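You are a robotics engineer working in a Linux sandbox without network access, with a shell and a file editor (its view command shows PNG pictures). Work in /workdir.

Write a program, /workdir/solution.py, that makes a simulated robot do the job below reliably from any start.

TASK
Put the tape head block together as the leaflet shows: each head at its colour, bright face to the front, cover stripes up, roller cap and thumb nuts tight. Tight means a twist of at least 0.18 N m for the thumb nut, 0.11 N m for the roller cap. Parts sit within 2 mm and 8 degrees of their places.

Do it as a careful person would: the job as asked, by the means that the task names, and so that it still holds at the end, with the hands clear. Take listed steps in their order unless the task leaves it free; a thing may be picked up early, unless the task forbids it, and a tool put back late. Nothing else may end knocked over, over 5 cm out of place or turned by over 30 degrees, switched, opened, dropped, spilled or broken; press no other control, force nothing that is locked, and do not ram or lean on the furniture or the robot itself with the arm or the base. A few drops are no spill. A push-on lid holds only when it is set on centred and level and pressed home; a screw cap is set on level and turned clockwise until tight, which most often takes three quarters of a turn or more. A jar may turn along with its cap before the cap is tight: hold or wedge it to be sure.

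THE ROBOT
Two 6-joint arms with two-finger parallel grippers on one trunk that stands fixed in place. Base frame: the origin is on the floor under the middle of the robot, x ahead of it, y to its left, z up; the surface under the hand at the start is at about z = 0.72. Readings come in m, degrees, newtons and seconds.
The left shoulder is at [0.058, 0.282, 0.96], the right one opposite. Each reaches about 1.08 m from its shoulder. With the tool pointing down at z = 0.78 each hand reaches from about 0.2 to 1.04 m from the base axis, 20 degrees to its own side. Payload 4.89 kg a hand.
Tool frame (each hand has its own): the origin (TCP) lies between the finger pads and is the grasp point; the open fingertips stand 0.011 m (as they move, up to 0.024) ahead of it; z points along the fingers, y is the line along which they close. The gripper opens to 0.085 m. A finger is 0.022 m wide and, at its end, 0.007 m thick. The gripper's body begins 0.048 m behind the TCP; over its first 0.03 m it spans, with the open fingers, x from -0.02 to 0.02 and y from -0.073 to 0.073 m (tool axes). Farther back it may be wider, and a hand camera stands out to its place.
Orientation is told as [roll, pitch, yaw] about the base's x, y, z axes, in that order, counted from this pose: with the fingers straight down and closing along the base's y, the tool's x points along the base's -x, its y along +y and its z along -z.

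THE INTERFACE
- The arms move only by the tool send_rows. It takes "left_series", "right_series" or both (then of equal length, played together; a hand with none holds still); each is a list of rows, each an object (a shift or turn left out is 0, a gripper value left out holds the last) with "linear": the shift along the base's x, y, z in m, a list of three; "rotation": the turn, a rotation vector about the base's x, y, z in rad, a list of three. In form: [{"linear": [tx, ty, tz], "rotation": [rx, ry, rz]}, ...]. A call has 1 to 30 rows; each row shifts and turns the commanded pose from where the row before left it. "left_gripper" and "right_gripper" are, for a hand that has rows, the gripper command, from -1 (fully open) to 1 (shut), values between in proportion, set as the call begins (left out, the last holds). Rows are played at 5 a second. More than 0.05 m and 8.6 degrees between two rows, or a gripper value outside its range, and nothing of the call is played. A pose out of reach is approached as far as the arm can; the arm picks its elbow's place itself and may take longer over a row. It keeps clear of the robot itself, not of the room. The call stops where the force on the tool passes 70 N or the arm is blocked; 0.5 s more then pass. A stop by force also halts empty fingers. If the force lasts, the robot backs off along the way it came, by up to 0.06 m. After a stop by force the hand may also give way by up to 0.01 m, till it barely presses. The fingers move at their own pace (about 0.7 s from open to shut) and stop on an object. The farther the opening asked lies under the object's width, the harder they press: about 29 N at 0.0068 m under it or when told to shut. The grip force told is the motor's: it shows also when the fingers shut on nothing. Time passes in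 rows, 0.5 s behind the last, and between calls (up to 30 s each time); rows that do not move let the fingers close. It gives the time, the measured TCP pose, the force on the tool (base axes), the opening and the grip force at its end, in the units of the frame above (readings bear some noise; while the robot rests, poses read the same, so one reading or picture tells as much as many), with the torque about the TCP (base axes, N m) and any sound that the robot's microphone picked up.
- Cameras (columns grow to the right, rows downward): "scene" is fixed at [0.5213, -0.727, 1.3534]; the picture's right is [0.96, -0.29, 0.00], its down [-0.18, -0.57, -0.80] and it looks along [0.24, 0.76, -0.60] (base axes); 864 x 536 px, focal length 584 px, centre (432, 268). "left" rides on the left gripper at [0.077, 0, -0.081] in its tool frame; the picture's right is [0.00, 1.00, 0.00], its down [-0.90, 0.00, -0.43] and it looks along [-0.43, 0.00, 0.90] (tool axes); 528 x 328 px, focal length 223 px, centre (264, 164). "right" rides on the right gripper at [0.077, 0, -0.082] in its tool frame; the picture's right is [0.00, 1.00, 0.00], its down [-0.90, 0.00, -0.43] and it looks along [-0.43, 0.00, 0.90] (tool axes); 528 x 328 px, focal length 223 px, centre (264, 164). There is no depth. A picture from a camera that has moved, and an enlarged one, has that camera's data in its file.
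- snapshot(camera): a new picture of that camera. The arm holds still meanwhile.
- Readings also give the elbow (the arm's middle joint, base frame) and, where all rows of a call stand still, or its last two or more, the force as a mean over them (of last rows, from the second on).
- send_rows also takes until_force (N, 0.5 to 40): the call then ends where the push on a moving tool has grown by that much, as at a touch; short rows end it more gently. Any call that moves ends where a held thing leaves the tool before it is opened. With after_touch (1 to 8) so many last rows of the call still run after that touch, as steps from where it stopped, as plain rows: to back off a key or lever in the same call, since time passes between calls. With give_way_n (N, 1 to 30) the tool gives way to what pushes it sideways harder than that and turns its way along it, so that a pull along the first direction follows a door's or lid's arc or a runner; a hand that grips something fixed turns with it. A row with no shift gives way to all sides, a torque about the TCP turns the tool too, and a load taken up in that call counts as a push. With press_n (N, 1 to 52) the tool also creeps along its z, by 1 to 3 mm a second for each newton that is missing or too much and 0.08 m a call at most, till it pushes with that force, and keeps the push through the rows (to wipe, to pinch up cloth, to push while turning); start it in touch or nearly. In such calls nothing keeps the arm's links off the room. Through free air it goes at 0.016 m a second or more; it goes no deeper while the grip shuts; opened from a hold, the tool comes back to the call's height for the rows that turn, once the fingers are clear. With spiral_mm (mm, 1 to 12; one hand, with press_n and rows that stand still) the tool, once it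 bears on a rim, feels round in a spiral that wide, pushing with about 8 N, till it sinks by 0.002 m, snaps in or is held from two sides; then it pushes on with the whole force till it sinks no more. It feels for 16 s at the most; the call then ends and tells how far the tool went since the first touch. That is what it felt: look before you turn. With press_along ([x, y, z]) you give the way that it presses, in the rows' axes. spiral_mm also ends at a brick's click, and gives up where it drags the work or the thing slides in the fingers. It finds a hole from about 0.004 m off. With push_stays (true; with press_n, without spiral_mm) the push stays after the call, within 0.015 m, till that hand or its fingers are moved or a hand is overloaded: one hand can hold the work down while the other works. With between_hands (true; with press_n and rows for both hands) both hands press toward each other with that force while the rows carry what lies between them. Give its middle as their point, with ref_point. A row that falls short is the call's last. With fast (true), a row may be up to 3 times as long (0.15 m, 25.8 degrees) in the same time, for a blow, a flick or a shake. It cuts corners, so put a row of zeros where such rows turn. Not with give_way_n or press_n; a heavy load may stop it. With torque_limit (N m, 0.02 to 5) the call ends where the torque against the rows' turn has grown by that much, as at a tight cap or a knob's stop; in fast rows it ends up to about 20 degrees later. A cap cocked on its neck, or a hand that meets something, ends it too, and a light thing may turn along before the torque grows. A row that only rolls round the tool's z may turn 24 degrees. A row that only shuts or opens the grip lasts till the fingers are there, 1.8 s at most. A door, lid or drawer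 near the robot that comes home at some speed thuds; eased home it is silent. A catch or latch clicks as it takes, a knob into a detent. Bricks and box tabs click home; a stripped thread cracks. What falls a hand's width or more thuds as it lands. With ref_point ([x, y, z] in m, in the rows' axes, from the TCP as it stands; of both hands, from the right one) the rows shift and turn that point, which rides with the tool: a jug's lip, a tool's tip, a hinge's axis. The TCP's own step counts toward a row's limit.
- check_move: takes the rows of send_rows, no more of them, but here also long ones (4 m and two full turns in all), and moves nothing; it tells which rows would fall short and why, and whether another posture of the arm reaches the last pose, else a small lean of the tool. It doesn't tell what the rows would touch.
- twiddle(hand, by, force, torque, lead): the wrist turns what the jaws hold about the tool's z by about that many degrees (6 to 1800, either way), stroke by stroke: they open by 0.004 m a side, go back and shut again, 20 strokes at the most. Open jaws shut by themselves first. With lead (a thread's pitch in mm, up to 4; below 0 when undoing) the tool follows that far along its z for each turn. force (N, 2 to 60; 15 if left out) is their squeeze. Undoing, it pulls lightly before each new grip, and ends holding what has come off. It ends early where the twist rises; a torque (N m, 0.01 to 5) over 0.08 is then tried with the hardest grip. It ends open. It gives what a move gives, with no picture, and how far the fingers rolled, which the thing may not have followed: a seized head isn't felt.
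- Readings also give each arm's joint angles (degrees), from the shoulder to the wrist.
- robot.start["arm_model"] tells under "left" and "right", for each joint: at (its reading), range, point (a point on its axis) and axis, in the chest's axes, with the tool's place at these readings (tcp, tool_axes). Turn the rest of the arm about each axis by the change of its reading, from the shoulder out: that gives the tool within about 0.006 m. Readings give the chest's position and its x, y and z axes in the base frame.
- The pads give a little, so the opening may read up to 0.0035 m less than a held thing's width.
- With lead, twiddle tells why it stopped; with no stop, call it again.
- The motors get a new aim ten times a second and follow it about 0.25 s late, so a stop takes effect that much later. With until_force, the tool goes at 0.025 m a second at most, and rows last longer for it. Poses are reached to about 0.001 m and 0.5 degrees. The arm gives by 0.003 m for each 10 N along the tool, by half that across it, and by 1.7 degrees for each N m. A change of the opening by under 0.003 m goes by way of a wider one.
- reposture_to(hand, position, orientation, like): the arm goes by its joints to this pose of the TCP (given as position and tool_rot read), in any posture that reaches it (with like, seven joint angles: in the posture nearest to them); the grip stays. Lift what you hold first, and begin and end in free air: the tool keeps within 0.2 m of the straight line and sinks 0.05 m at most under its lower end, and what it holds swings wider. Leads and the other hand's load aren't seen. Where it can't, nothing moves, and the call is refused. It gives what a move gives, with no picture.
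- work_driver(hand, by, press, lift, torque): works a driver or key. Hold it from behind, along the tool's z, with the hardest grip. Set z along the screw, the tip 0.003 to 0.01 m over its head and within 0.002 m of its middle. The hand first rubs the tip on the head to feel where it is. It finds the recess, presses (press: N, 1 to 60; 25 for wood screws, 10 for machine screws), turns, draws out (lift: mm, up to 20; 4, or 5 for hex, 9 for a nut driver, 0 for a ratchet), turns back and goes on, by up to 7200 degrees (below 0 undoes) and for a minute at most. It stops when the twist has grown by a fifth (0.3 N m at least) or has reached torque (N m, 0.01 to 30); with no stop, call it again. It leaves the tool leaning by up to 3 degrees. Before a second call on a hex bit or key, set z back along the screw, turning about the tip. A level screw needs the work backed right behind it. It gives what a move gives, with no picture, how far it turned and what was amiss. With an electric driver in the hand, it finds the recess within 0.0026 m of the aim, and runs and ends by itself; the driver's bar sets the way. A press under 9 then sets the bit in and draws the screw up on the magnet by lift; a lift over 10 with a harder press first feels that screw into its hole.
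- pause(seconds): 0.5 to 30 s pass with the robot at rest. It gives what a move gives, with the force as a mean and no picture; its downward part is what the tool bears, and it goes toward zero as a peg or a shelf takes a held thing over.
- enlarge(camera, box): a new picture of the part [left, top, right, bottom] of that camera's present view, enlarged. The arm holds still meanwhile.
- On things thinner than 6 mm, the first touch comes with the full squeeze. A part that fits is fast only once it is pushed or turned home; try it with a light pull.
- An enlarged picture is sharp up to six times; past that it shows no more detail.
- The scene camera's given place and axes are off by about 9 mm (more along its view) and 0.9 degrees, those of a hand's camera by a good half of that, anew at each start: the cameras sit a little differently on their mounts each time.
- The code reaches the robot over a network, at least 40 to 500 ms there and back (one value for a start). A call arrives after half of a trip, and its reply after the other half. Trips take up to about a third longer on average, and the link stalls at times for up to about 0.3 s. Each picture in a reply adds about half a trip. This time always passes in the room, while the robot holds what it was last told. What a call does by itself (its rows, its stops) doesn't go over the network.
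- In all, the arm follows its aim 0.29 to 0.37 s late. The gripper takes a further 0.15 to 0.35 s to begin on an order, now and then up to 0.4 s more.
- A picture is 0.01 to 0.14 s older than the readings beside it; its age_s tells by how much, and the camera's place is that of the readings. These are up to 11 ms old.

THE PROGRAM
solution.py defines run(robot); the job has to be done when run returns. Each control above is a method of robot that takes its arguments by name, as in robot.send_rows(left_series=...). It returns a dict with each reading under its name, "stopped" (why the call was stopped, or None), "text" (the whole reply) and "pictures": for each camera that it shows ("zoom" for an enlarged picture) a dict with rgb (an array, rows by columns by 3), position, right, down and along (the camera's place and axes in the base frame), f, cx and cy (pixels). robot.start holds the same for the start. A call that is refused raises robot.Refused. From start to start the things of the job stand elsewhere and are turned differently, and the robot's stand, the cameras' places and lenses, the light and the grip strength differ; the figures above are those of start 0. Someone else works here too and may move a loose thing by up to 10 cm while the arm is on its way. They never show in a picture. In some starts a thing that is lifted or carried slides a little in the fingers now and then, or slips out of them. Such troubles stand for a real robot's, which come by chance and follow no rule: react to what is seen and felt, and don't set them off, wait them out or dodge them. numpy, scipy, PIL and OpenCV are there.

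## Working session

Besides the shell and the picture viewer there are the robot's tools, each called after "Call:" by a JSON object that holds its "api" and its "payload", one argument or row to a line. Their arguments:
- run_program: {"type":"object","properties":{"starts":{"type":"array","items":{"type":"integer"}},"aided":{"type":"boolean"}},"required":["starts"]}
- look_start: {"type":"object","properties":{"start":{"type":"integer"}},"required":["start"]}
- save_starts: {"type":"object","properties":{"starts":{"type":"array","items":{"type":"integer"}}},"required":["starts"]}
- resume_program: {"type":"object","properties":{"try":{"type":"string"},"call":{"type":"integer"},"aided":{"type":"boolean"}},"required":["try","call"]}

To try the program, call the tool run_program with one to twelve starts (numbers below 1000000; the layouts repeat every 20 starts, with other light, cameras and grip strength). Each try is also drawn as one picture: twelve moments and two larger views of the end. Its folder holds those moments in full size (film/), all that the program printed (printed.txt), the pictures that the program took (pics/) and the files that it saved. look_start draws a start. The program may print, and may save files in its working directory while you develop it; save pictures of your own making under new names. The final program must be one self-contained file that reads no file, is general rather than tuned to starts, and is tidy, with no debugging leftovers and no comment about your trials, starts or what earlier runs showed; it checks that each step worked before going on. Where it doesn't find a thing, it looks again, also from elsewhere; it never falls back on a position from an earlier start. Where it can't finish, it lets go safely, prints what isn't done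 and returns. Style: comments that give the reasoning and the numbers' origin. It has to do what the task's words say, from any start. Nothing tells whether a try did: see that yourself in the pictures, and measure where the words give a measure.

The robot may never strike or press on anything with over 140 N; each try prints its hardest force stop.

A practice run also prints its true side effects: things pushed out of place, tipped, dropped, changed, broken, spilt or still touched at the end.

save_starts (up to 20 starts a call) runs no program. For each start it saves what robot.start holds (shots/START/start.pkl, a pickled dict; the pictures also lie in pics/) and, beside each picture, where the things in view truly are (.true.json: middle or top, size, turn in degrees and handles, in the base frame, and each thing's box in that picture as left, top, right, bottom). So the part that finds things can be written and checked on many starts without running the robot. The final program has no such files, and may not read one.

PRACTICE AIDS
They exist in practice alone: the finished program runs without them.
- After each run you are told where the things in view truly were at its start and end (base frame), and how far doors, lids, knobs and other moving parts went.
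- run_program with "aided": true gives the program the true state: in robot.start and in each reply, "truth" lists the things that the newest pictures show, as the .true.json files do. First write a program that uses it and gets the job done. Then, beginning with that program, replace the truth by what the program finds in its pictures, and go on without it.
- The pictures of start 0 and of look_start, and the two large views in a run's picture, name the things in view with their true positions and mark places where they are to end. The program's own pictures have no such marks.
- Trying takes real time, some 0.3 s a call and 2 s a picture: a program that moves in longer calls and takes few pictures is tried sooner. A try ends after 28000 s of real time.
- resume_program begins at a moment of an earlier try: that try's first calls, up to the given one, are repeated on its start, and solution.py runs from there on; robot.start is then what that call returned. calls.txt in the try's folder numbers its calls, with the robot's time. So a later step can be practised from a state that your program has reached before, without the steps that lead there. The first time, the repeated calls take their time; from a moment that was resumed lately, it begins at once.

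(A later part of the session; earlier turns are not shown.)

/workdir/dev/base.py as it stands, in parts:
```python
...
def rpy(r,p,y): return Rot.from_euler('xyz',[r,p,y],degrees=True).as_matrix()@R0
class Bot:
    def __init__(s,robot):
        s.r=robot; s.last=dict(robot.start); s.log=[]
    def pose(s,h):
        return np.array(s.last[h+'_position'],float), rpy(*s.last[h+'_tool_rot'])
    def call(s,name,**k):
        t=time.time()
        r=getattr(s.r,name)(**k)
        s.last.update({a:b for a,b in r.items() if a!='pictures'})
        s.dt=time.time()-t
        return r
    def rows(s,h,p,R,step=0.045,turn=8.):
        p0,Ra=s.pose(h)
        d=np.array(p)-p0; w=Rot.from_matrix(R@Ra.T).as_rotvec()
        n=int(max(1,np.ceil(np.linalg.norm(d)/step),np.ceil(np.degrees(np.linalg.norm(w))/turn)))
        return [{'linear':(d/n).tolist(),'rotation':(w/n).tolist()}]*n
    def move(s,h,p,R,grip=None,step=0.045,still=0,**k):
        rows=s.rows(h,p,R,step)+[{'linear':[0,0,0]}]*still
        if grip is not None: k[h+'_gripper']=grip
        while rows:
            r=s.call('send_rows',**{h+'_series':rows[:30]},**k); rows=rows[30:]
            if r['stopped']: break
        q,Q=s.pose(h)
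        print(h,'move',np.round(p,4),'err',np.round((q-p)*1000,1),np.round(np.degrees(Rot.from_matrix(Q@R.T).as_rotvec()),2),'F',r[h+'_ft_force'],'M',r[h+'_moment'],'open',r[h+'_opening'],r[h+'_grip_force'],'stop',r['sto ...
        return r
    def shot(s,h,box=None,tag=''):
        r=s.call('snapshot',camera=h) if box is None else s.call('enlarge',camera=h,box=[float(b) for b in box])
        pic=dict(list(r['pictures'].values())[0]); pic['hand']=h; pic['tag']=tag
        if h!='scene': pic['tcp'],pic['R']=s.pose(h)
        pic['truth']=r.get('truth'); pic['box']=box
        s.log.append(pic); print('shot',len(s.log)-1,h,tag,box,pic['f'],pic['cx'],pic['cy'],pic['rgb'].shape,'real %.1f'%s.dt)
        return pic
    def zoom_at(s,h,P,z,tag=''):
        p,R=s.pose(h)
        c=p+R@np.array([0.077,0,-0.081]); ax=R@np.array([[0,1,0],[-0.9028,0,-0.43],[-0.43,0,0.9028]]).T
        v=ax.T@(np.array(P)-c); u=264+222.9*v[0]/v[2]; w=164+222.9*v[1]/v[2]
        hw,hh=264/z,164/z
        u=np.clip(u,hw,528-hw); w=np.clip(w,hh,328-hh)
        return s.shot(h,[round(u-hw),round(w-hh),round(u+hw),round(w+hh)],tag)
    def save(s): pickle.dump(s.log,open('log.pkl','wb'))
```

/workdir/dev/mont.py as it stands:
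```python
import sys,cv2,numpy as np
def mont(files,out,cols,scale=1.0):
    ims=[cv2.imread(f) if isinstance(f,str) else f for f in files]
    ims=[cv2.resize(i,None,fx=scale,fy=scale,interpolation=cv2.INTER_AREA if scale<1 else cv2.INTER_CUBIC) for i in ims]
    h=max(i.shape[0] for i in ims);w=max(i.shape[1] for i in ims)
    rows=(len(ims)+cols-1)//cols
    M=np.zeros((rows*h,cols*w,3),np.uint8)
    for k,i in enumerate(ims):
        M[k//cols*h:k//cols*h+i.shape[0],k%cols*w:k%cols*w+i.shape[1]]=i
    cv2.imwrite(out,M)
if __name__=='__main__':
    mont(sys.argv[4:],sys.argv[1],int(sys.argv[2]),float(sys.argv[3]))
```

Call:
{"api": "run_program", "payload": {
  "starts": [19],
  "aided": true
}}

```text
start 19: the program ran to its end; ended at 55 s after 48 calls; force stops 0; side effects: none; picture: runs/003_start19/film.png
truly, at the start (base frame, m): head plate middle [0.73, 0.104, 0.758], turned -170.0 degrees; erase head middle [0.875, 0.313, 0.743], turned 54.0 degrees; record head middle [0.875, 0.452, 0.743], turned -153.0 degrees; playback head middle [0.884, 0.393, 0.743], turned -90.0 degrees; guide roller middle [0.809, 0.464, 0.741], turned -90.0 degrees; spacer pillar middle [0.721, -0.297, 0.736], turned -101.0 degrees; guide roller middle [0.793, 0.398, 0.741], turned 31.0 degrees; spacer pillar middle [0.956, -0.073, 0.736], turned -84.0 degrees; pinch roller middle [0.809, 0.326, 0.739], turned -90.0 degrees; head cover middle [0.896, -0.215, 0.744], turned -91.0 degrees; thumb nut middle [0.782, -0.174, 0.737], turned -91.0 degrees; thumb nut middle [0.782, -0.244, 0.737], turned -91.0 degrees; roller cap middle [0.834, -0.284, 0.737], turned -91.0 degrees; head parts board middle [0.844, 0.393, 0.725], turned -90.0 degrees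; head parts board middle [0.84, -0.214, 0.731], turned -91.0 degrees; yellow jack plug middle [0.958, 0.439, 0.727], turned 180.0 degrees
truly, at the end (base frame, m): head plate middle [0.73, 0.104, 0.758], turned -170.0 degrees; erase head middle [0.875, 0.313, 0.743], turned 54.0 degrees; record head middle [0.875, 0.452, 0.743], turned -153.0 degrees; playback head middle [0.884, 0.393, 0.743], turned -90.0 degrees; guide roller middle [0.809, 0.464, 0.741], turned -90.0 degrees; spacer pillar middle [0.721, -0.297, 0.736], turned -101.0 degrees; guide roller middle [0.793, 0.398, 0.741], turned 31.0 degrees; spacer pillar middle [0.956, -0.073, 0.736], turned -84.0 degrees; pinch roller middle [0.809, 0.326, 0.739], turned -90.0 degrees; head cover middle [0.896, -0.215, 0.744], turned -91.0 degrees; thumb nut middle [0.782, -0.174, 0.737], turned -91.0 degrees; thumb nut middle [0.782, -0.244, 0.737], turned -91.0 degrees; roller cap middle [0.834, -0.284, 0.737], turned -91.0 degrees; head parts board middle [0.84, -0.214, 0.731], turned -91.0 degrees; teal band t-shirt middle [1.124, -0.31, 0.755], its own corners (two of the hem, then the upper outer ends) [[1.043, -0.306, 0.722], [1.119, -0.288, 0.721], [1.14, -0.409, 0.721], [1.063, -0.237, 0.723]], the middle of its top edge [1.215, -0.363, 0.722], 17% lying open; head parts board middle [0.844, 0.393, 0.725], turned -90.0 degrees
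]
left move [0.809 0.464 0.791] err [-2.   2.3  1.6] [ 0.   0.2 -0.1] F [0.7, -0.7, 1.2] M [-0.03, -0.01, 0.01] open 0.0851 0.0 stop None t 36.9 real 1.3 []
shot 12 left guide roller [195, 144, 327, 226] 891.5 276.0 80.0 (328, 528, 3) real 0.8
left move [0.809 0.326 0.859] err [-2.2 -0.5 -1.8] [-0.1 -0.3 -0.1] F [0.6, 0.0, 0.9] M [-0.01, 0.01, -0.03] open 0.0851 0.0 stop None t 39.0 real 1.8 []
left move [0.809 0.326 0.789] err [ 2.1 -0.9 -0.1] [ 0.3  0.1 -0.1] F [-0.3, 0.3, 0.0] M [0.0, 0.02, 0.01] open 0.0851 0.1 stop None t 40.2 real 2.1 []
shot 13 left pinch roller [199, 140, 331, 222] 891.5 260.0 96.0 (328, 528, 3) real 0.7
shot 14 left  None 222.9 264.0 164.0 (328, 528, 3) real 0.7
left move [0.6  0.35 1.  ] err [-1.   3.6  1.2] [-0.  -0.1 -0.1] F [-0.2, 0.1, -0.6] M [-0.02, 0.0, 0.04] open 0.0851 0.1 stop None t 42.9 real 2.3 []
right move [ 0.782 -0.174  0.857] err [2.5 1.8 2.3] [-0.1  0.2  0. ] F [1.0, -0.5, 0.2] M [0.0, -0.01, 0.01] open 0.0854 0.0 stop None t 44.6 real 1.9 []
right move [ 0.782 -0.174  0.787] err [-0.3 -1.4 -0.1] [0. 0. 0.] F [-0.3, 0.8, 0.7] M [-0.01, -0.03, 0.01] open 0.0854 0.0 stop None t 45.8 real 1.7 []
shot 15 right thumb nut [200, 143, 332, 225] 891.5 256.0 84.0 (328, 528, 3) real 0.7
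right move [ 0.834 -0.284  0.857] err [-4.1  2.1 -0.7] [ 0.1 -0.1  0. ] F [0.3, 0.7, 0.0] M [0.02, 0.0, -0.01] open 0.0854 0.1 stop None t 47.5 real 1.3 []
right move [ 0.834 -0.284  0.787] err [ 0.9 -1.5  0. ] [ 0.1 -0.1  0. ] F [0.1, 0.2, 0.1] M [-0.01, -0.04, -0.02] open 0.0854 0.1 stop None t 48.6 real 1.2 []
shot 16 right roller cap [200, 141, 332, 223] 891.5 256.0 92.0 (328, 528, 3) real 0.7
right move [ 0.721 -0.297  0.856] err [-2.3  0.7 -1.6] [ 0.1 -0.4 -0.1] F [-0.6, 0.5, -0.4] M [0.03, 0.0, 0.02] open 0.0854 0.0 stop None t 50.2 real 1.3 []
right move [ 0.721 -0.297  0.786] err [1.8 0.6 0.7] [-0.3  0.3  0. ] F [0.2, 0.7, 0.1] M [0.01, 0.02, -0.02] open 0.0854 0.0 stop None t 51.4 real 1.9 []
shot 17 right spacer pillar [198, 140, 330, 222] 891.5 264.0 96.0 (328, 528, 3) real 0.6
right move [ 0.896 -0.215  0.864] err [-0.3 -1.  -0.5] [-0.1  0.2 -0.1] F [0.4, -0.4, 0.3] M [-0.01, 0.02, 0.01] open 0.0854 0.0 stop None t 53.3 real 2.0 []
right move [ 0.896 -0.215  0.794] err [ 3.2 -1.2 -2. ] [ 0.3 -0.2  0.4] F [-0.3, 0.4, 0.0] M [0.0, 0.05, 0.0] open 0.0854 0.1 stop None t 54.5 real 1.2 []
shot 18 right head cover [77, 63, 454, 298] 311.1 261.9 141.0 (328, 528, 3) real 0.8
shot 19 right  None 222.9 264.0 164.0 (328, 528, 3) real 0.7
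```

```bash
cd /workdir; ls runs/*/ 
```

```text
runs/002_start19/:
calls.txt
film
film.png
pics
printed.txt
solution.py

runs/003_start19/:
calls.txt
film
film.png
log.pkl
pics
printed.txt
solution.py
```

```bash
cd /workdir; sed -n 2,75p runs/003_start19/printed.txt | cut -c1-400; cat > dev/show.py <<'E'
import sys,pickle,cv2,numpy as np
sys.path.insert(0,'/workdir/dev')
from mont import mont
L=pickle.load(open(sys.argv[1]+'/log.pkl','rb'))
mont([L[int(i)]['rgb'][:,:,::-1].copy() for i in sys.argv[4:]],'/tmp/a.png',int(sys.argv[2]),float(sys.argv[3]))
E
python3 dev/show.py runs/003_start19 3 1.2 0 1 3 10 11 12 13 15 16 17 18 19
```

```text
left move [0.73  0.104 0.895] err [1.7 0.4 1.7] [0. 0. 0.] F [0.2, 0.7, 0.3] M [-0.01, -0.01, 0.03] open 0.0851 0.0 stop None t 2.8 real 3.0 []
time_s: 2.8
left_position: [0.7317, 0.1044, 0.8967]
left_tool_rot: [0.0, 0.0, 0.0]
left_ft_force: [0.2, 0.7, 0.3]
left_moment: [-0.01, -0.01, 0.03]
left_opening: 0.0851
left_grip_force: 0.0
left_joint angles: [14.8, 39.1, 0.0, 73.5, 112.7, 90.0, 14.7]
left_elbow: [0.3173, 0.3458, 1.2893]
right_position: [0.6047, -0.2277, 0.9821]
right_tool_rot: [0.0, 0.0, 0.0]
right_ft_force: [0.1, 0.9, -0.5]
right_moment: [0.0, 0.0, -0.03]
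right_opening: 0.0854
right_grip_force: 0.1
right_joint angles: [6.0, 13.5, 0.0, 98.8, 112.4, 90.0, 6.1]
right_elbow: [0.1559, -0.4038, 1.3722]
left joints allow a turn about the tool's z of: [190.0, -160.0]
chest position: [0.0001, 0.0, 0.96]
chest axes: [[1.0, 0.0, 0.0], [0.0, 1.0, 0.0], [0.0, 0.0, 1.0]]
dict_keys(['stopped', 'text', 'time_s', 'left_position', 'left_tool_rot', 'left_ft_force', 'left_moment', 'left_opening', 'left_grip_force', 'left_joint angles', 'left_elbow', 'right_position', 'right_tool_rot', 'right_ft_force', 'right_moment', 'right_opening', 'right_grip_force', 'right_joint angles', 'right_elbow', "left joints allow a turn about the tool's z of", 'chest position', 'chest axes'
time_s: 4.4
left_position: [0.7317, 0.1048, 0.8968]
left_tool_rot: [0.0, 0.0, 0.0]
left_ft_force: [0.4, -0.3, 0.5]
left_mean force: [-0.09, 0.06, -0.03]
left_moment: [-0.01, 0.01, 0.0]
left_opening: 0.0851
left_grip_force: 0.1
left_joint angles: [14.7, 39.1, 0.0, 73.6, 112.7, 90.0, 14.7]
left_elbow: [0.3173, 0.3458, 1.2893]
right_position: [0.6047, -0.2277, 0.9821]
right_tool_rot: [0.0, 0.0, 0.0]
right_ft_force: [0.0, 0.1, 0.2]
right_mean force: [0.07, -0.11, 0.04]
right_moment: [-0.02, 0.03, -0.03]
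right_opening: 0.0854
right_grip_force: 0.2
right_joint angles: [6.0, 13.5, 0.0, 98.8, 112.4, 90.0, 6.1]
right_elbow: [0.1559, -0.4038, 1.3722]
chest position: [0.0001, 0.0, 0.96]
chest axes: [[1.0, 0.0, 0.0], [0.0, 1.0, 0.0], [0.0, 0.0, 1.0]]
taken dict_keys(['stopped', 'text', 'taken', 'truth', 'pictures'])
left move [0.73  0.104 0.895] err [-1.1 -0.5 -0.3] [0. 0. 0.] F [0.4, -0.4, 0.6] M [0.01, -0.02, 0.0] open 0.0851 0.0 stop None t 6.4 real 2.0 []
left move [0.73  0.104 0.875] err [ 0.   0.7 -1.9] [0.  0.1 0. ] F [-0.2, -0.8, -0.5] M [0.01, -0.04, -0.04] open 0.0851 0.1 stop None t 7.4 real 1.9 []
shot 0 left plate None 222.9 264.0 164.0 (328, 528, 3) real 0.8
shot 1 left plate [98, 41, 428, 246] 356.6 265.6 196.8 (328, 528, 3) real 0.7
left move [0.73  0.104 0.875] err [-0.4 -1.6  0.4] [0.  0.1 0. ] F [-0.7, 0.0, 0.7] M [-0.04, 0.03, 0.0] open 0.0851 0.2 stop None t 11.0 real 2.9 []
shot 2 left plate None 222.9 264.0 164.0 (328, 528, 3) real 1.1
shot 3 left plate [98, 42, 428, 247] 356.6 265.6 195.2 (328, 528, 3) real 0.7
left move [0.73  0.104 0.875] err [-0.3  0.6  0.6] [-0.17  0.1   0.  ] F [0.3, 0.2, 0.1] M [0.0, -0.01, 0.0] open 0.0851 0.1 stop None t 13.7 real 2.2 []
shot 4 left plate None 222.9 264.0 164.0 (328, 528, 3) real 2.1
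shot 5 left plate [99, 40, 429, 245] 356.6 264.0 198.4 (328, 528, 3) real 0.8
left move [0.73  0.104 0.895] err [-1.7 -0.8 -1.4] [-0.5 -0.1 -0.1] F [0.0, -0.7, -0.3] M [0.01, 0.01, -0.02] open 0.0851 0.1 stop None t 18.6 real 4.3 []
left move [0.73  0.104 0.875] err [-0.3  0.5  0.9] [ 0.3 -0.1 -0.1] F [-0.3, -0.4, -0.4] M [0.02, 0.03, -0.03] open 0.0851 0.0 stop None t 19.5 real 1.0 []
shot 6 left plate None 222.9 264.0 164.0 (328, 528, 3) real 1.4
shot 7 left plate [98, 40, 428, 245] 356.6 265.6 198.4 (328, 528, 3) real 0.8
left move [0.73  0.104 0.875] err [0.  1.4 0. ] [0.1 0.  0.2] F [0.2, -0.6, -0.5] M [0.0, -0.03, 0.0] open 0.0851 0.0 stop None t 23.1 real 2.5 []
shot 8 left plate None 222.9 264.0 164.0 (328, 528, 3) real 0.9
shot 9 left plate [99, 42, 429, 247] 356.6 264.0 195.2 (328, 528, 3) real 0.7
left move [0.73  0.104 0.895] err [0.8 0.6 0.3] [ 0.2 -0.2  0.1] F [0.1, -0.4, 0.1] M [-0.02, 0.01, 0.01] open 0.0851 0.0 stop None t 26.6 real 3.4 []
left move [0.875 0.313 0.863] err [-1.1  0.4 -1.2] [-0.3  0.  -0.1] F [-0.3, 0.2, 0.7] M [0.0, 0.02, 0.02] open 0.0851 0.0 stop None t 29.4 real 3.6 []
left move [0.875 0.313 0.793] err [ 0.3  1.3 -1.5] [-0.  -0.1 -0.1] F [0.0, -0.2, -0.7] M [-0.01, 0.02, 0.01] open 0.0851 0.1 stop None t 31.4 real 2.1 []
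shot 10 left erase head [196, 143, 328, 225] 891.5 272.0 84.0 (328, 528, 3) real 0.8
left move [0.884 0.393 0.863] err [ 4.  -4.   2.8] [-0.  -0.1 -0.1] F [-0.2, -0.8, -0.3] M [0.01, 0.02, 0.0] open 0.0851 0.0 stop None t 33.1 real 2.1 []
left move [0.884 0.393 0.793] err [-0.1  0.7  1.3] [-0.   0.2  0.4] F [0.4, -0.3, 0.1] M [0.02, 0.01, -0.02] open 0.0851 0.0 stop None t 34.2 real 2.0 []
shot 11 left playback head [197, 142, 329, 224] 891.5 268.0 88.0 (328, 528, 3) real 0.9
left move [0.809 0.464 0.861] err [-1.5 -1.2 -1.2] [ 0.   0.  -0.1] F [0.0, 0.5, 0.1] M [0.02, 0.0, 0.02] open 0.0851 0.2 stop None t 35.8 real 1.8 []
left move [0.809 0.464 0.791] err [-2.   2.3  1.6] [ 0.   0.2 -0.1] F [0.7, -0.7, 1.2] M [-0.03, -0.01, 0.01] open 0.0851 0.0 stop None t 36.9 real 1.3 []
shot 12 left guide roller [195, 144, 327, 226] 891.5 276.0 80.0 (328, 528, 3) real 0.8
left move [0.809 0.326 0.859] err [-2.2 -0.5 -1.8] [-0.1 -0.3 -0.1] F [0.6, 0.0, 0.9] M [-0.01, 0.01, -0.03] open 0.0851 0.0 stop None t 39.0 real 1.8 []
left move [0.809 0.326 0.789] err [ 2.1 -0.9 -0.1] [ 0.3  0.1 -0.1] F [-0.3, 0.3, 0.0] M [0.0, 0.02, 0.01] open 0.0851 0.1 stop None t 40.2 real 2.1 []
shot 13 left pinch roller [199, 140, 331, 222] 891.5 260.0 96.0 (328, 528, 3) real 0.7
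```

View /tmp/a.png

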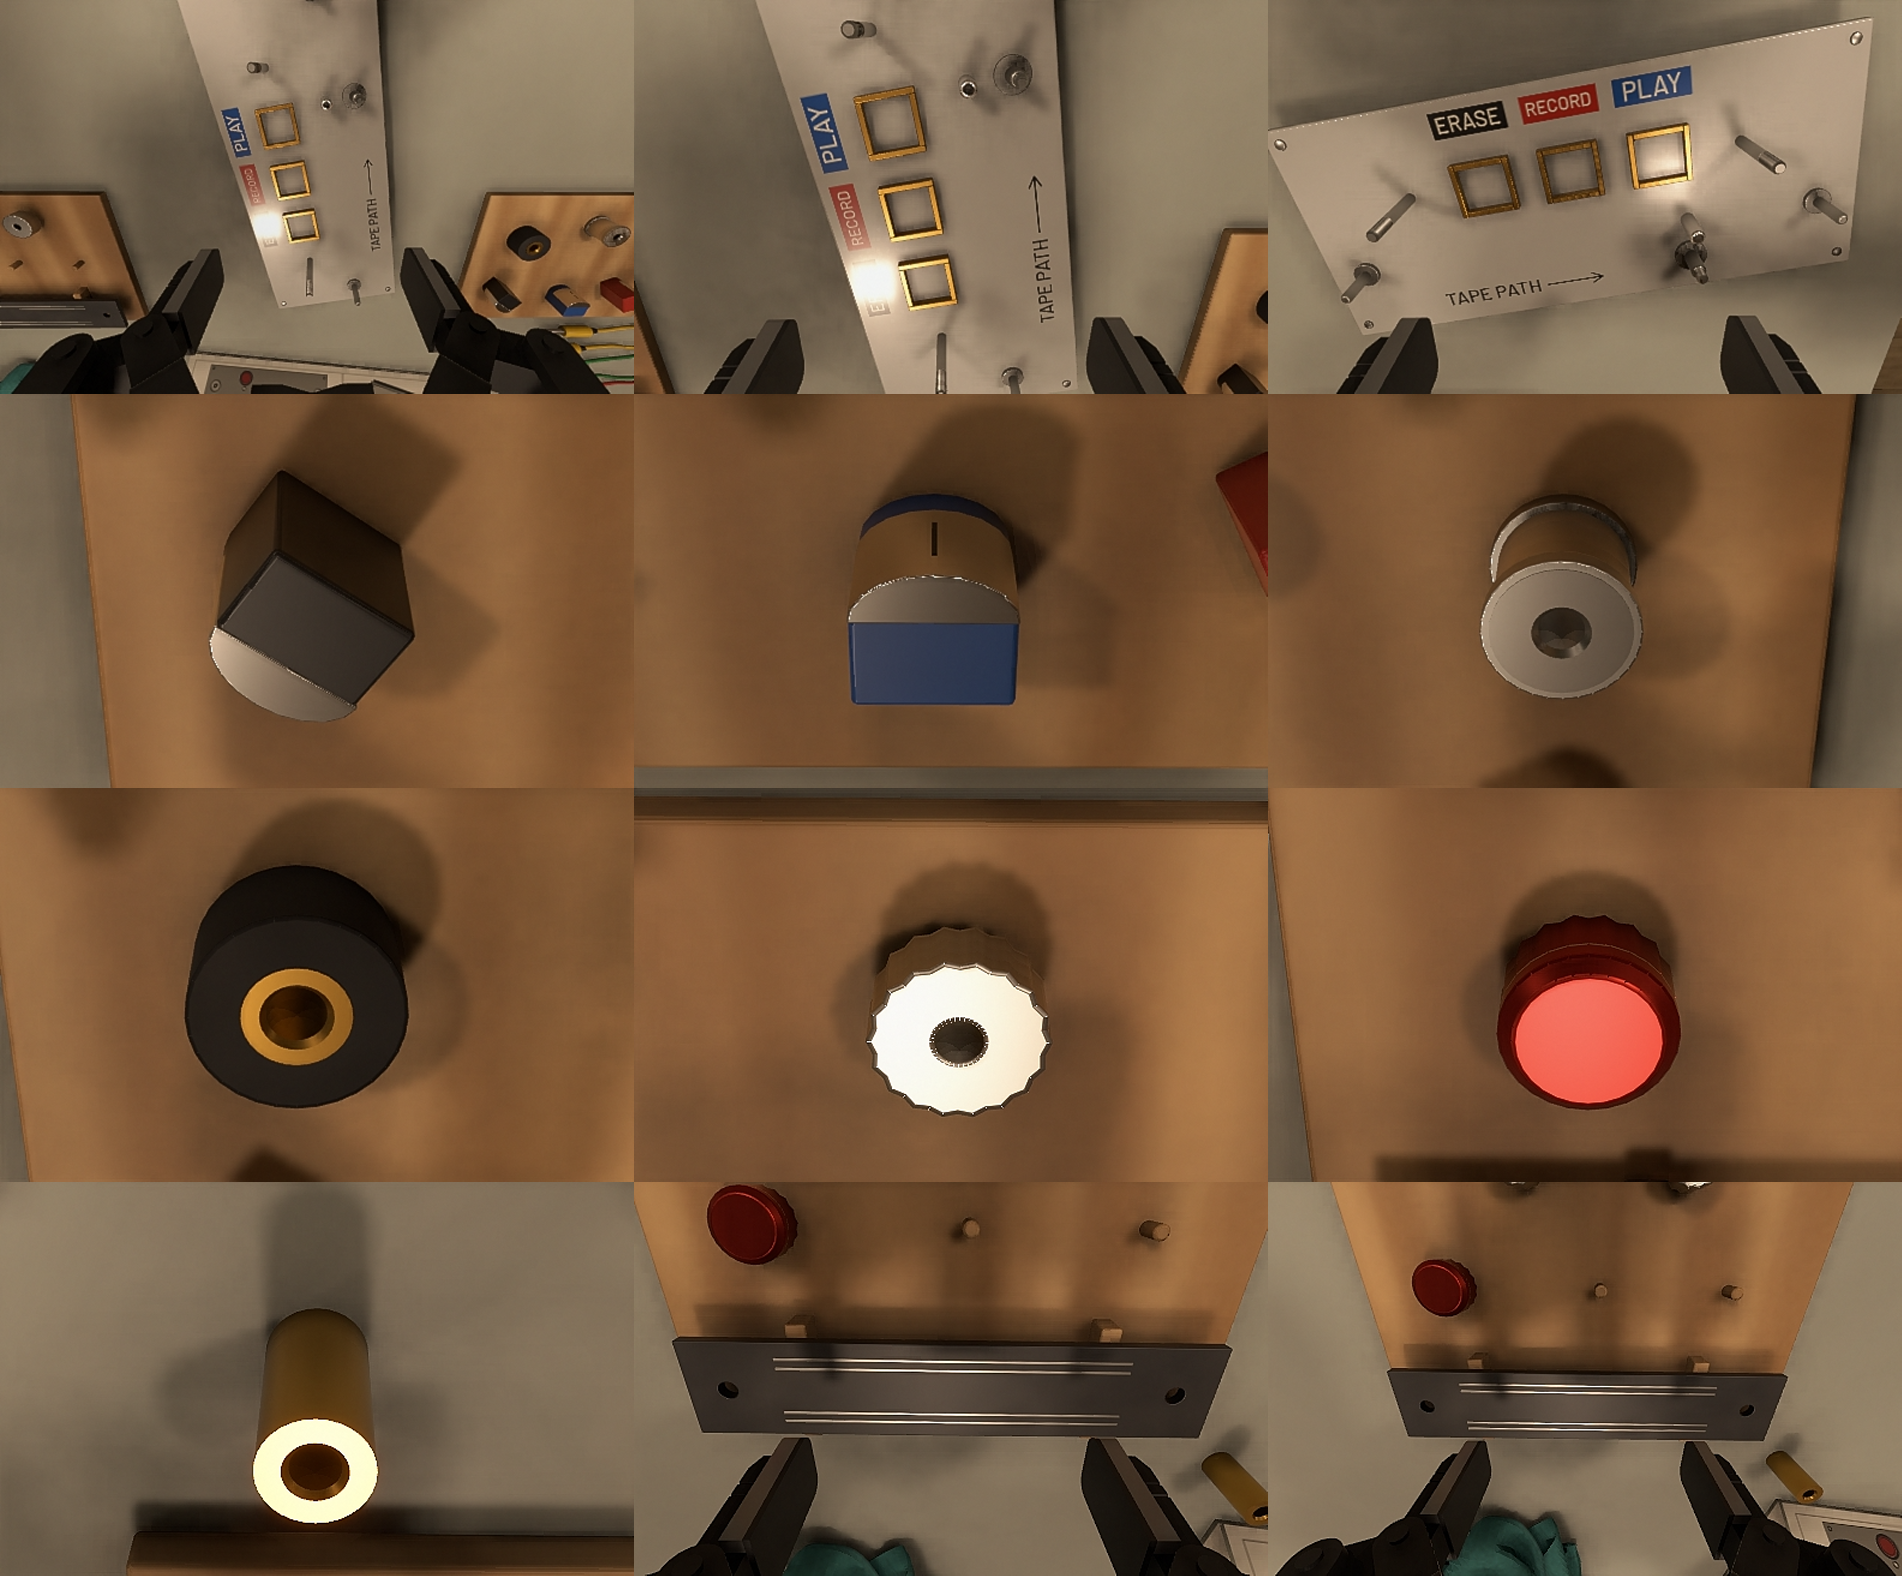

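```bash
cd /workdir; cat > dev/vis0.py <<'E'
import numpy as np, cv2, pickle
from scipy.spatial.transform import Rotation as Rot
from scipy.optimize import least_squares
def Rz(a):
    c,s=np.cos(a),np.sin(a); return np.array([[c,-s,0],[s,c,0],[0,0,1.]])
class View:
    def __init__(s,p,mount=None):
        s.p=p; s.rgb=p['rgb']; s.f,s.cx,s.cy=p['f'],p['cx'],p['cy']
        A=np.stack([p['right'],p['down'],p['along']],1); u,_,v=np.linalg.svd(A); s.A0=u@v; s.c0=np.array(p['position'],float)
        s.set(np.zeros(6) if mount is None else mount); s.k=0; s.fs=1
    def set(s,m):
        s.c=s.c0+s.A0@m[:3]; s.A=s.A0@Rot.from_rotvec(m[3:6]).as_matrix()
    def proj(s,P):
        q=(np.asarray(P)-s.c)@s.A; x=q[...,:2]/np.maximum(q[...,2:],1e-3)
        x=x*s.fs*(1+s.k*(x**2).sum(-1,keepdims=True))
        return x*s.f+[s.cx-0.5,s.cy-0.5]
    def ray(s,uv,z):
        uv=np.asarray(uv,float); d=np.concatenate([(uv-[s.cx-.5,s.cy-.5])/s.f,np.ones(uv.shape[:-1]+(1,))],-1)@s.A.T
        return s.c+d*((z-s.c[2])/d[...,2:])
    def sample(s,P,img=None):
        uv=s.proj(P).astype(np.float32)
        return cv2.remap(s.rgb if img is None else img,uv[...,0],uv[...,1],cv2.INTER_CUBIC)
    def ortho(s,c,yaw,w,h,res):
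        X,Y=np.meshgrid(np.arange(-w/2,w/2,res)+res/2,-(np.arange(-h/2,h/2,res)+res/2))
        return s.sample(np.stack([X,Y,0*X],-1)@Rz(yaw).T+c)
E
python3 - <<'E'
import sys; sys.path.insert(0,'dev')
from vis0 import *; from mont import mont
L=pickle.load(open('runs/003_start19/log.pkl','rb'))
for p in L[:10:2]+L[15:17]:
    v=View(p); print(np.round(p['R'].T@(v.c0-p['tcp']),4), np.round(p['R'].T@v.A0,4).tolist(),p['age_s'])
print(L[0]['truth'][0])
ims=[View(L[i]).ortho([0.73,0.104,0.745],np.radians(-170),0.32,0.15,0.0004)[:,:,::-1].copy() for i in (1,3,5,9,2,8)]
mont(ims,'/tmp/a.png',2)
E
```

```text
[ 0.0779  0.0011 -0.0811] [[-0.0008, -0.9029, -0.4299], [1.0, -0.0003, -0.0013], [0.001, -0.4299, 0.9029]] 0.039
[ 0.076   0.0009 -0.0811] [[-0.0001, -0.9028, -0.43], [1.0, -0.0007, 0.0012], [-0.0014, -0.43, 0.9028]] 0.035
[ 0.0757 -0.0005 -0.0811] [[-0.001, -0.9021, -0.4316], [1.0, -0.0012, 0.0001], [-0.0006, -0.4316, 0.9021]] 0.024
[ 0.0779  0.0012 -0.0807] [[0.0005, -0.9036, -0.4283], [1.0, 0.001, -0.0009], [0.0012, -0.4283, 0.9036]] 0.043
[ 0.0781 -0.0006 -0.0804] [[-0.0016, -0.9017, -0.4323], [1.0, -0.0009, -0.0018], [0.0012, -0.4323, 0.9017]] 0.045
[ 0.0767 -0.0001 -0.0817] [[-0.0008, -0.9036, -0.4285], [1.0, -0.0005, -0.001], [0.0007, -0.4285, 0.9036]] 0.044
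[ 0.0771  0.0001 -0.0819] [[-0.0007, -0.9032, -0.4292], [1.0, 0.0001, -0.0019], [0.0018, -0.4292, 0.9032]] 0.047
{'name': 'head plate', 'centre': [0.73, 0.104, 0.758], 'size': [0.3, 0.13, 0.076], 'yaw': -170.0, 'tilt': 0, 'foot_top_z': [0.72, 0.796]}
```

View /tmp/a.png

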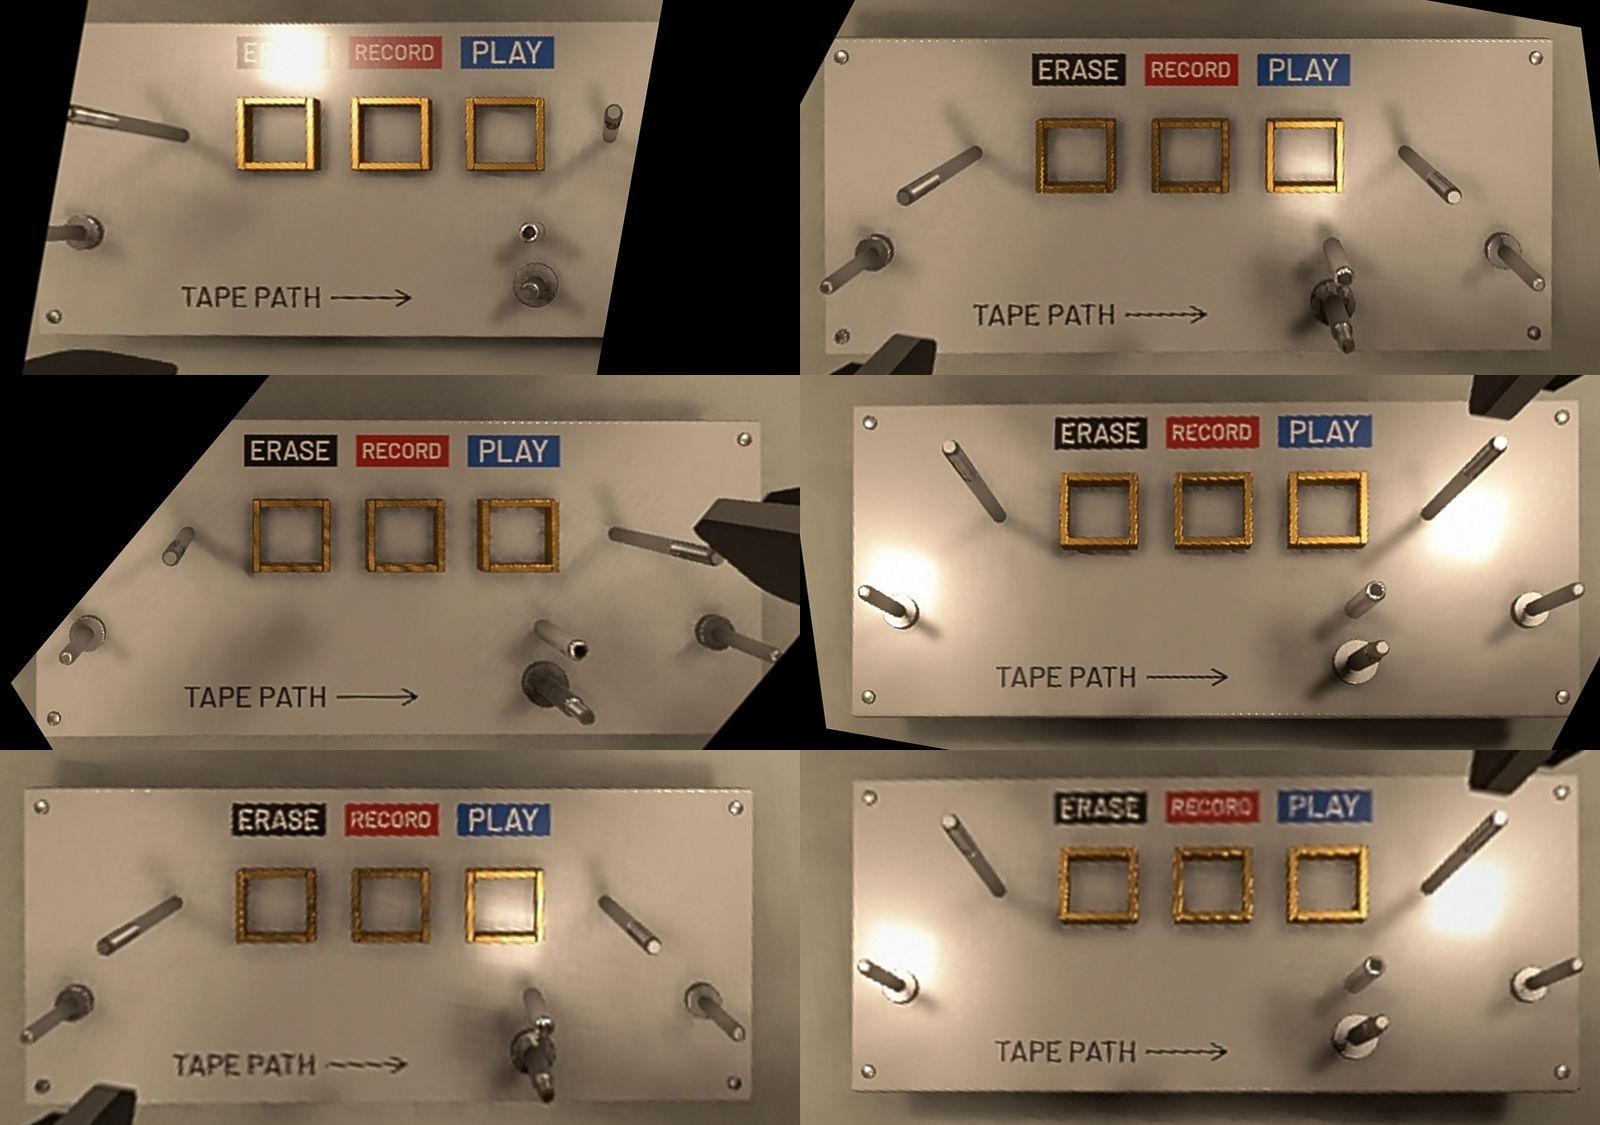

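```bash
cd /workdir; python3 - <<'E'
import sys; sys.path.insert(0,'dev')
from vis0 import *; from mont import mont
np.set_printoptions(suppress=True,precision=2,linewidth=150)
D={'left':[],'right':[]}
for s in range(20):
    d=pickle.load(open(f'shots/{s}/start.pkl','rb'))
    for h in D: D[h].append(np.r_[(d['pictures'][h]['position']-d[h+'_position'])*1000,(d['pictures'][h]['position']-(np.array(d['chest axes']).T@d['arm_model'][h]['tcp']+d['chest position']))*1000])
for h in D: print(np.array(D[h]).mean(0),np.array(D[h]).std(0))
print(D['left'][19],D['right'][19])
L=pickle.load(open('runs/003_start19/log.pkl','rb'))
for p in L:
    print(p['hand'],p['tcp'],(p['position']-p['R']@[0.077,0,-0.0813]-p['tcp'])*1000)
im=View(L[3]).ortho([0.73,0.104,0.745],np.radians(-170),0.32,0.15,0.0002)[:,:,::-1].copy()
cv2.imwrite('/tmp/a.png',im)
E
```

```text
[-76.78   0.53  81.03 -76.75   0.51  81.09] [1.16 0.94 0.15 1.14 0.93 0.12]
[-76.86   0.13  81.92 -76.89   0.07  81.88] [0.14 0.18 0.14 0.16 0.19 0.14]
[-77.7    1.    81.1  -77.72   0.98  81.1 ] [-77.     0.4   82.1  -77.11   0.34  82.  ]
left [0.73 0.1  0.87] [-0.94  1.1  -0.23]
left [0.73 0.1  0.87] [-0.84  1.   -0.23]
left [0.73 0.1  0.88] [-0.94  1.   -0.2 ]
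left [0.73 0.1  0.88] [-1.04  0.9  -0.2 ]
left [0.73 0.1  0.88] [-0.93  1.05 -0.2 ]
left [0.73 0.1  0.88] [-1.03  0.95 -0.2 ]
left [0.73 0.1  0.88] [-0.86  1.19 -0.56]
left [0.73 0.1  0.88] [-0.76  1.19 -0.66]
left [0.73 0.11 0.88] [-0.63  1.14 -0.93]
left [0.73 0.11 0.88] [-0.73  1.14 -0.83]
left [0.88 0.31 0.79] [-0.96  0.87 -0.17]
left [0.88 0.39 0.79] [-0.89  1.04 -0.57]
left [0.81 0.47 0.79] [-0.78  1.27 -0.37]
left [0.81 0.33 0.79] [-0.74  0.79 -0.73]
left [0.81 0.33 0.79] [-0.74  0.79 -0.43]
right [ 0.78 -0.18  0.79] [ 0.3 -0.1  0.4]
right [ 0.83 -0.29  0.79] [-0.06  0.14  0.63]
right [ 0.72 -0.3   0.79] [ 0.07  0.07 -0.4 ]
right [ 0.9  -0.22  0.79] [0.08 0.17 0.27]
right [ 0.9  -0.22  0.79] [-0.02  0.17  0.47]
```

```bash
cd /workdir; cat >> dev/vis0.py <<'E'
def seg(a,b,step=2.,z=0,trim=1.):
    a,b=np.array(a,float),np.array(b,float); L=np.linalg.norm(b-a); t=(b-a)/L
    n=max(2,int(step)) 
    s=np.linspace(trim,L-trim,n)[:,None]
    P=np.c_[a+s*t,np.full(n,z)]/1000; N=np.tile([t[1],-t[0],0],(n,1))
    return np.c_[P,N]
def rect(cx,cy,w,h,z=0,nx=12,ny=5):
    c=[(cx-w/2,cy-h/2),(cx+w/2,cy-h/2),(cx+w/2,cy+h/2),(cx-w/2,cy+h/2)]
    return np.vstack([seg(c[i],c[(i+1)%4],(nx,ny)[i%2],z) for i in range(4)])
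def circ(cx,cy,r,z,n=24):
    a=np.arange(n)*2*np.pi/n; N=np.c_[np.cos(a),np.sin(a),0*a]
    return np.c_[(N*r+[cx,cy,z])/1000,N]
def place(M,pose):
    R=Rz(pose[3]); return M[:,:3]@R.T+pose[:3],M[:,3:6]@R.T
def find_edges(v,P,N,reach):
    T=np.cross([0,0,1.],N); uv=v.proj(P); t=v.proj(P+T*1e-4)-uv; t/=np.linalg.norm(t,axis=1,keepdims=True)
    n=np.c_[t[:,1],-t[:,0]]; k=((v.proj(P+N*1e-4)-uv)*n).sum(1)/1e-4; n*=np.sign(k)[:,None]; k=abs(k)
    rp=np.clip(k*reach,2,40); m=int(rp.max()*2)+3; s=np.arange(-m,m+1)*0.5
    if not hasattr(v,'sm'): v.sm=cv2.GaussianBlur(v.rgb.astype(np.float32),(0,0),0.7)
    pr=0
    for o in (-2,-1,0,1,2):
        q=(uv[:,None]+s[None,:,None]*n[:,None]+o*t[:,None]).astype(np.float32)
        pr=pr+cv2.remap(v.sm,q[...,0],q[...,1],cv2.INTER_CUBIC,borderMode=cv2.BORDER_REPLICATE)/5
    g=np.linalg.norm(pr[:,2:]-pr[:,:-2],axis=2); s=s[1:-1]
    pk=np.zeros_like(g,bool); pk[:,1:-1]=(g[:,1:-1]>=g[:,2:])&(g[:,1:-1]>g[:,:-2])
    sc=g*pk*(abs(s)[None]<=rp[:,None])*np.exp(-0.5*(s[None]/rp[:,None])**2)
    i=np.clip(sc.argmax(1),1,len(s)-2); r=np.arange(len(i)); a,b,c=g[r,i-1],g[r,i],g[r,i+1]
    d=s[i]+0.25*(a-c)/np.minimum(a-2*b+c,-1e-6)
    H,W=v.rgb.shape[:2]
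    ok=(sc.max(1)>5)&(uv[:,0]>4)&(uv[:,0]<W-5)&(uv[:,1]>4)&(uv[:,1]<H-5)
    return uv+d[:,None]*n,n,ok,k
E
cat > dev/ba0.py <<'E'
import sys; sys.path.insert(0,'dev')
from vis0 import *; from mont import mont
np.set_printoptions(suppress=True,precision=3,linewidth=150)
L=pickle.load(open('runs/003_start19/log.pkl','rb'))
V=[View(p) for p in L[:10]]
def model(g): return np.vstack([rect(0,0,g[4],g[5],0,50,22)]+[rect(i*g[0],g[1],g[2],g[3]) for i in (-1,0,1)])
x=np.r_[730,104,740,-170, np.zeros(6), 46,52,38,13,300,130, 0,0]
def setx(x):
    for v in V: v.set(np.r_[x[4:7]/1000,np.radians(x[7:10])]); v.k=x[16]/100; v.fs=1+x[17]/100
    return place(model(x[10:16]),np.r_[x[:3]/1000,np.radians(x[3])])
for it,reach in enumerate([.008,.006,.004,.003,.002,.002,.001,.001,.0007,.0007,.0007,.0007]):
    P,N=setx(x); E=[find_edges(v,P,N,reach) for v in V]
    nf=10 if it<4 else 16 if it<9 else 18
    def res(y):
        P,N=setx(np.r_[y,x[nf:]])
        return np.concatenate([((v.proj(P)-e[0])*e[1]).sum(1)[e[2]] for v,e in zip(V,E)])
    s=least_squares(res,x[:nf],loss='cauchy',f_scale=max(.3,reach*300)); x[:nf]=s.x
    print(x,np.median(abs(s.fun)).round(3),len(s.fun))
setx(x); np.save('/tmp/x.npy',x)
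ims=[V[i].ortho(x[:3]/1000,np.radians(x[3]),0.32,0.15,0.0004)[:,:,::-1].copy() for i in (1,3,5,9)]
mont(ims,'/tmp/a.png',2)
E
python3 dev/ba0.py
```

```text
[ 728.961  104.705  744.394 -167.432   -3.331   -3.544   -8.451   -0.326    1.86    -2.01    46.      52.      38.      13.     300.     130.
    0.       0.   ] 0.58 1981
[ 728.952  104.768  747.028 -167.75    -2.785   -2.594  -10.863   -0.308    1.764   -1.79    46.      52.      38.      13.     300.     130.
    0.       0.   ] 0.283 2145
[ 728.988  104.77   744.087 -167.093   -3.688   -3.856   -8.152   -0.304    2.033   -2.386   46.      52.      38.      13.     300.     130.
    0.       0.   ] 0.251 2114
[ 729.003  104.759  745.324 -166.86    -3.992   -3.263   -9.244   -0.289    2.127   -2.605   46.      52.      38.      13.     300.     130.
    0.       0.   ] 0.239 2110
[ 729.014  104.871  740.741 -165.534   -6.308   -4.312  -17.988   -0.297    2.701   -3.782   48.904   55.215   40.553   13.896  316.587  136.808
    0.       0.   ] 0.144 2101
[ 729.019  104.867  740.982 -165.653   -6.161   -4.212  -18.662   -0.304    2.655   -3.672   49.      55.318   40.624   13.931  317.172  137.054
    0.       0.   ] 0.137 2104
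[ 729.018  104.853  741.071 -165.889   -5.737   -4.425  -16.578   -0.316    2.551   -3.467   48.559   54.812   40.277   13.806  314.378  135.831
    0.       0.   ] 0.13 2103
[ 729.018  104.852  740.941 -165.92    -5.683   -4.475  -16.465   -0.315    2.537   -3.439   48.56    54.811   40.277   13.805  314.382  135.835
    0.       0.   ] 0.129 2105
[ 729.019  104.852  741.09  -165.934   -5.661   -4.415  -16.563   -0.315    2.531   -3.427   48.553   54.803   40.271   13.803  314.333  135.814
    0.       0.   ] 0.13 2105
[ 728.985  104.882  743.89  -165.252   -6.274   -2.668  -10.608   -0.102    2.801   -4.025   47.579   53.74    39.452   13.516  308.383  133.133
   -0.035   -1.579] 0.123 2105
[ 728.985  104.883  743.857 -165.219   -6.322   -2.714  -10.394   -0.106    2.815   -4.057   47.527   53.68    39.413   13.501  308.045  132.984
   -0.041   -1.546] 0.122 2103
[ 728.985  104.883  744.033 -165.241   -6.293   -2.619  -10.675   -0.104    2.806   -4.036   47.559   53.715   39.436   13.51   308.253  133.072
   -0.044   -1.561] 0.123 2100
```

```bash
cd /workdir; python3 - <<'E'
s=open('dev/base.py').read()
s=s.replace("s.log=[]","s.log=[]; s.aim={h:s.pose(h) for h in ('left','right')}")
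s=s.replace("        p0,Ra=s.pose(h)\n","        p0,Ra=s.aim[h]; s.aim[h]=(np.array(p,float),R)\n")
s=s.replace("            if r['stopped']: break","            if r['stopped']: s.aim[h]=s.pose(h); break")
open('dev/base.py','w').write(s)
E
cat dev/base.py > solution.py; cat >> solution.py <<'E'
def run(robot):
    b=Bot(robot)
    T=robot.start['truth']
    t=[t for t in T if t['name']=='head plate'][0]
    pl=np.array(t['centre']); pl[2]=0.74; Y=t['yaw']
    W=lambda x,y,z:pl+Rot.from_euler('z',Y,degrees=True).apply([x,y,z])/1000
    h='left'
    def look(P,d,yaw,tilt,zs,tag):
        # tilt: angle of the optical axis from the vertical
        R=rpy(0,25.5-tilt,yaw); ax=R@[-0.43,0,0.9028]
        tcp=P-d*ax-R@[0.077,0,-0.081]
        assert tcp[2]>0.82,tcp
        b.move(h,tcp,R,still=2)
        for z in zs: b.zoom_at(h,P,z,tag)
    try:
        y0=(Y+90+90)%180-90
        look(W(0,0,0),0.30,0,0,[1.5],'plate')
        look(W(0,20,0),0.22,y0,25,[1.3],'plate')
        look(W(90,0,0),0.2,y0,45,[1.3,2.5],'plate')
        for q,n in (((86,15,30),'stud'),((128,-25,15),'axle'),((58,-40,20),'pinch'),((46,15,0),'frame')): b.zoom_at(h,W(*q),5,n)
        look(W(-90,0,0),0.2,y0,45,[1.3,2.5],'plate')
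        for q,n in (((-86,15,30),'stud'),((-128,-25,15),'axle'),((-46,15,0),'frame')): b.zoom_at(h,W(*q),5,n)
        look(W(-90,0,0),0.21,0,5,[1.3,2.5],'plate')
        for q,n in (((-86,15,30),'stud'),((-128,-25,15),'axle'),((-46,15,0),'frame')): b.zoom_at(h,W(*q),5,n)
        look(W(70,0,0),0.21,0,5,[1.3,2.5],'plate')
        for q,n in (((86,15,30),'stud'),((128,-25,15),'axle'),((58,-40,20),'pinch'),((46,15,0),'frame')): b.zoom_at(h,W(*q),5,n)
        look(W(70,0,0),0.2,y0+160,40,[1.3,2.5],'plate')
        for q,n in (((86,15,30),'stud'),((128,-25,15),'axle'),((58,-40,20),'pinch'),((46,15,0),'frame')): b.zoom_at(h,W(*q),5,n)
        R=rpy(0,0,0); P=W(-30,-35,60)
        b.move(h,W(0,0,120),R,grip=1)
        b.move(h,P,R,still=3)
        for d in ([.0005,0,0],[.001,0,0],[.001,.0005,0],[0,0,0],[0,0,-.001]):
            b.move(h,P+d,R,still=1)
        b.shot(h,[132,140,396,304],'shut')
        r=b.move(h,W(-30,-35,5),R,step=0.004,until_force=3); print(r['text'])
        r=b.call('pause',seconds=1); print(r['left_position'],r['left_mean force'])
        b.shot(h,[132,140,396,304],'touch')
        b.move(h,P,R,still=3)
        for g in (0.6,0.3,0,-0.5):
            b.move(h,P+[0,0,.04],R,grip=g,still=3)
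            b.shot(h,None,'grip')
    finally:
        b.save()
E
```

```text
(no output)
```

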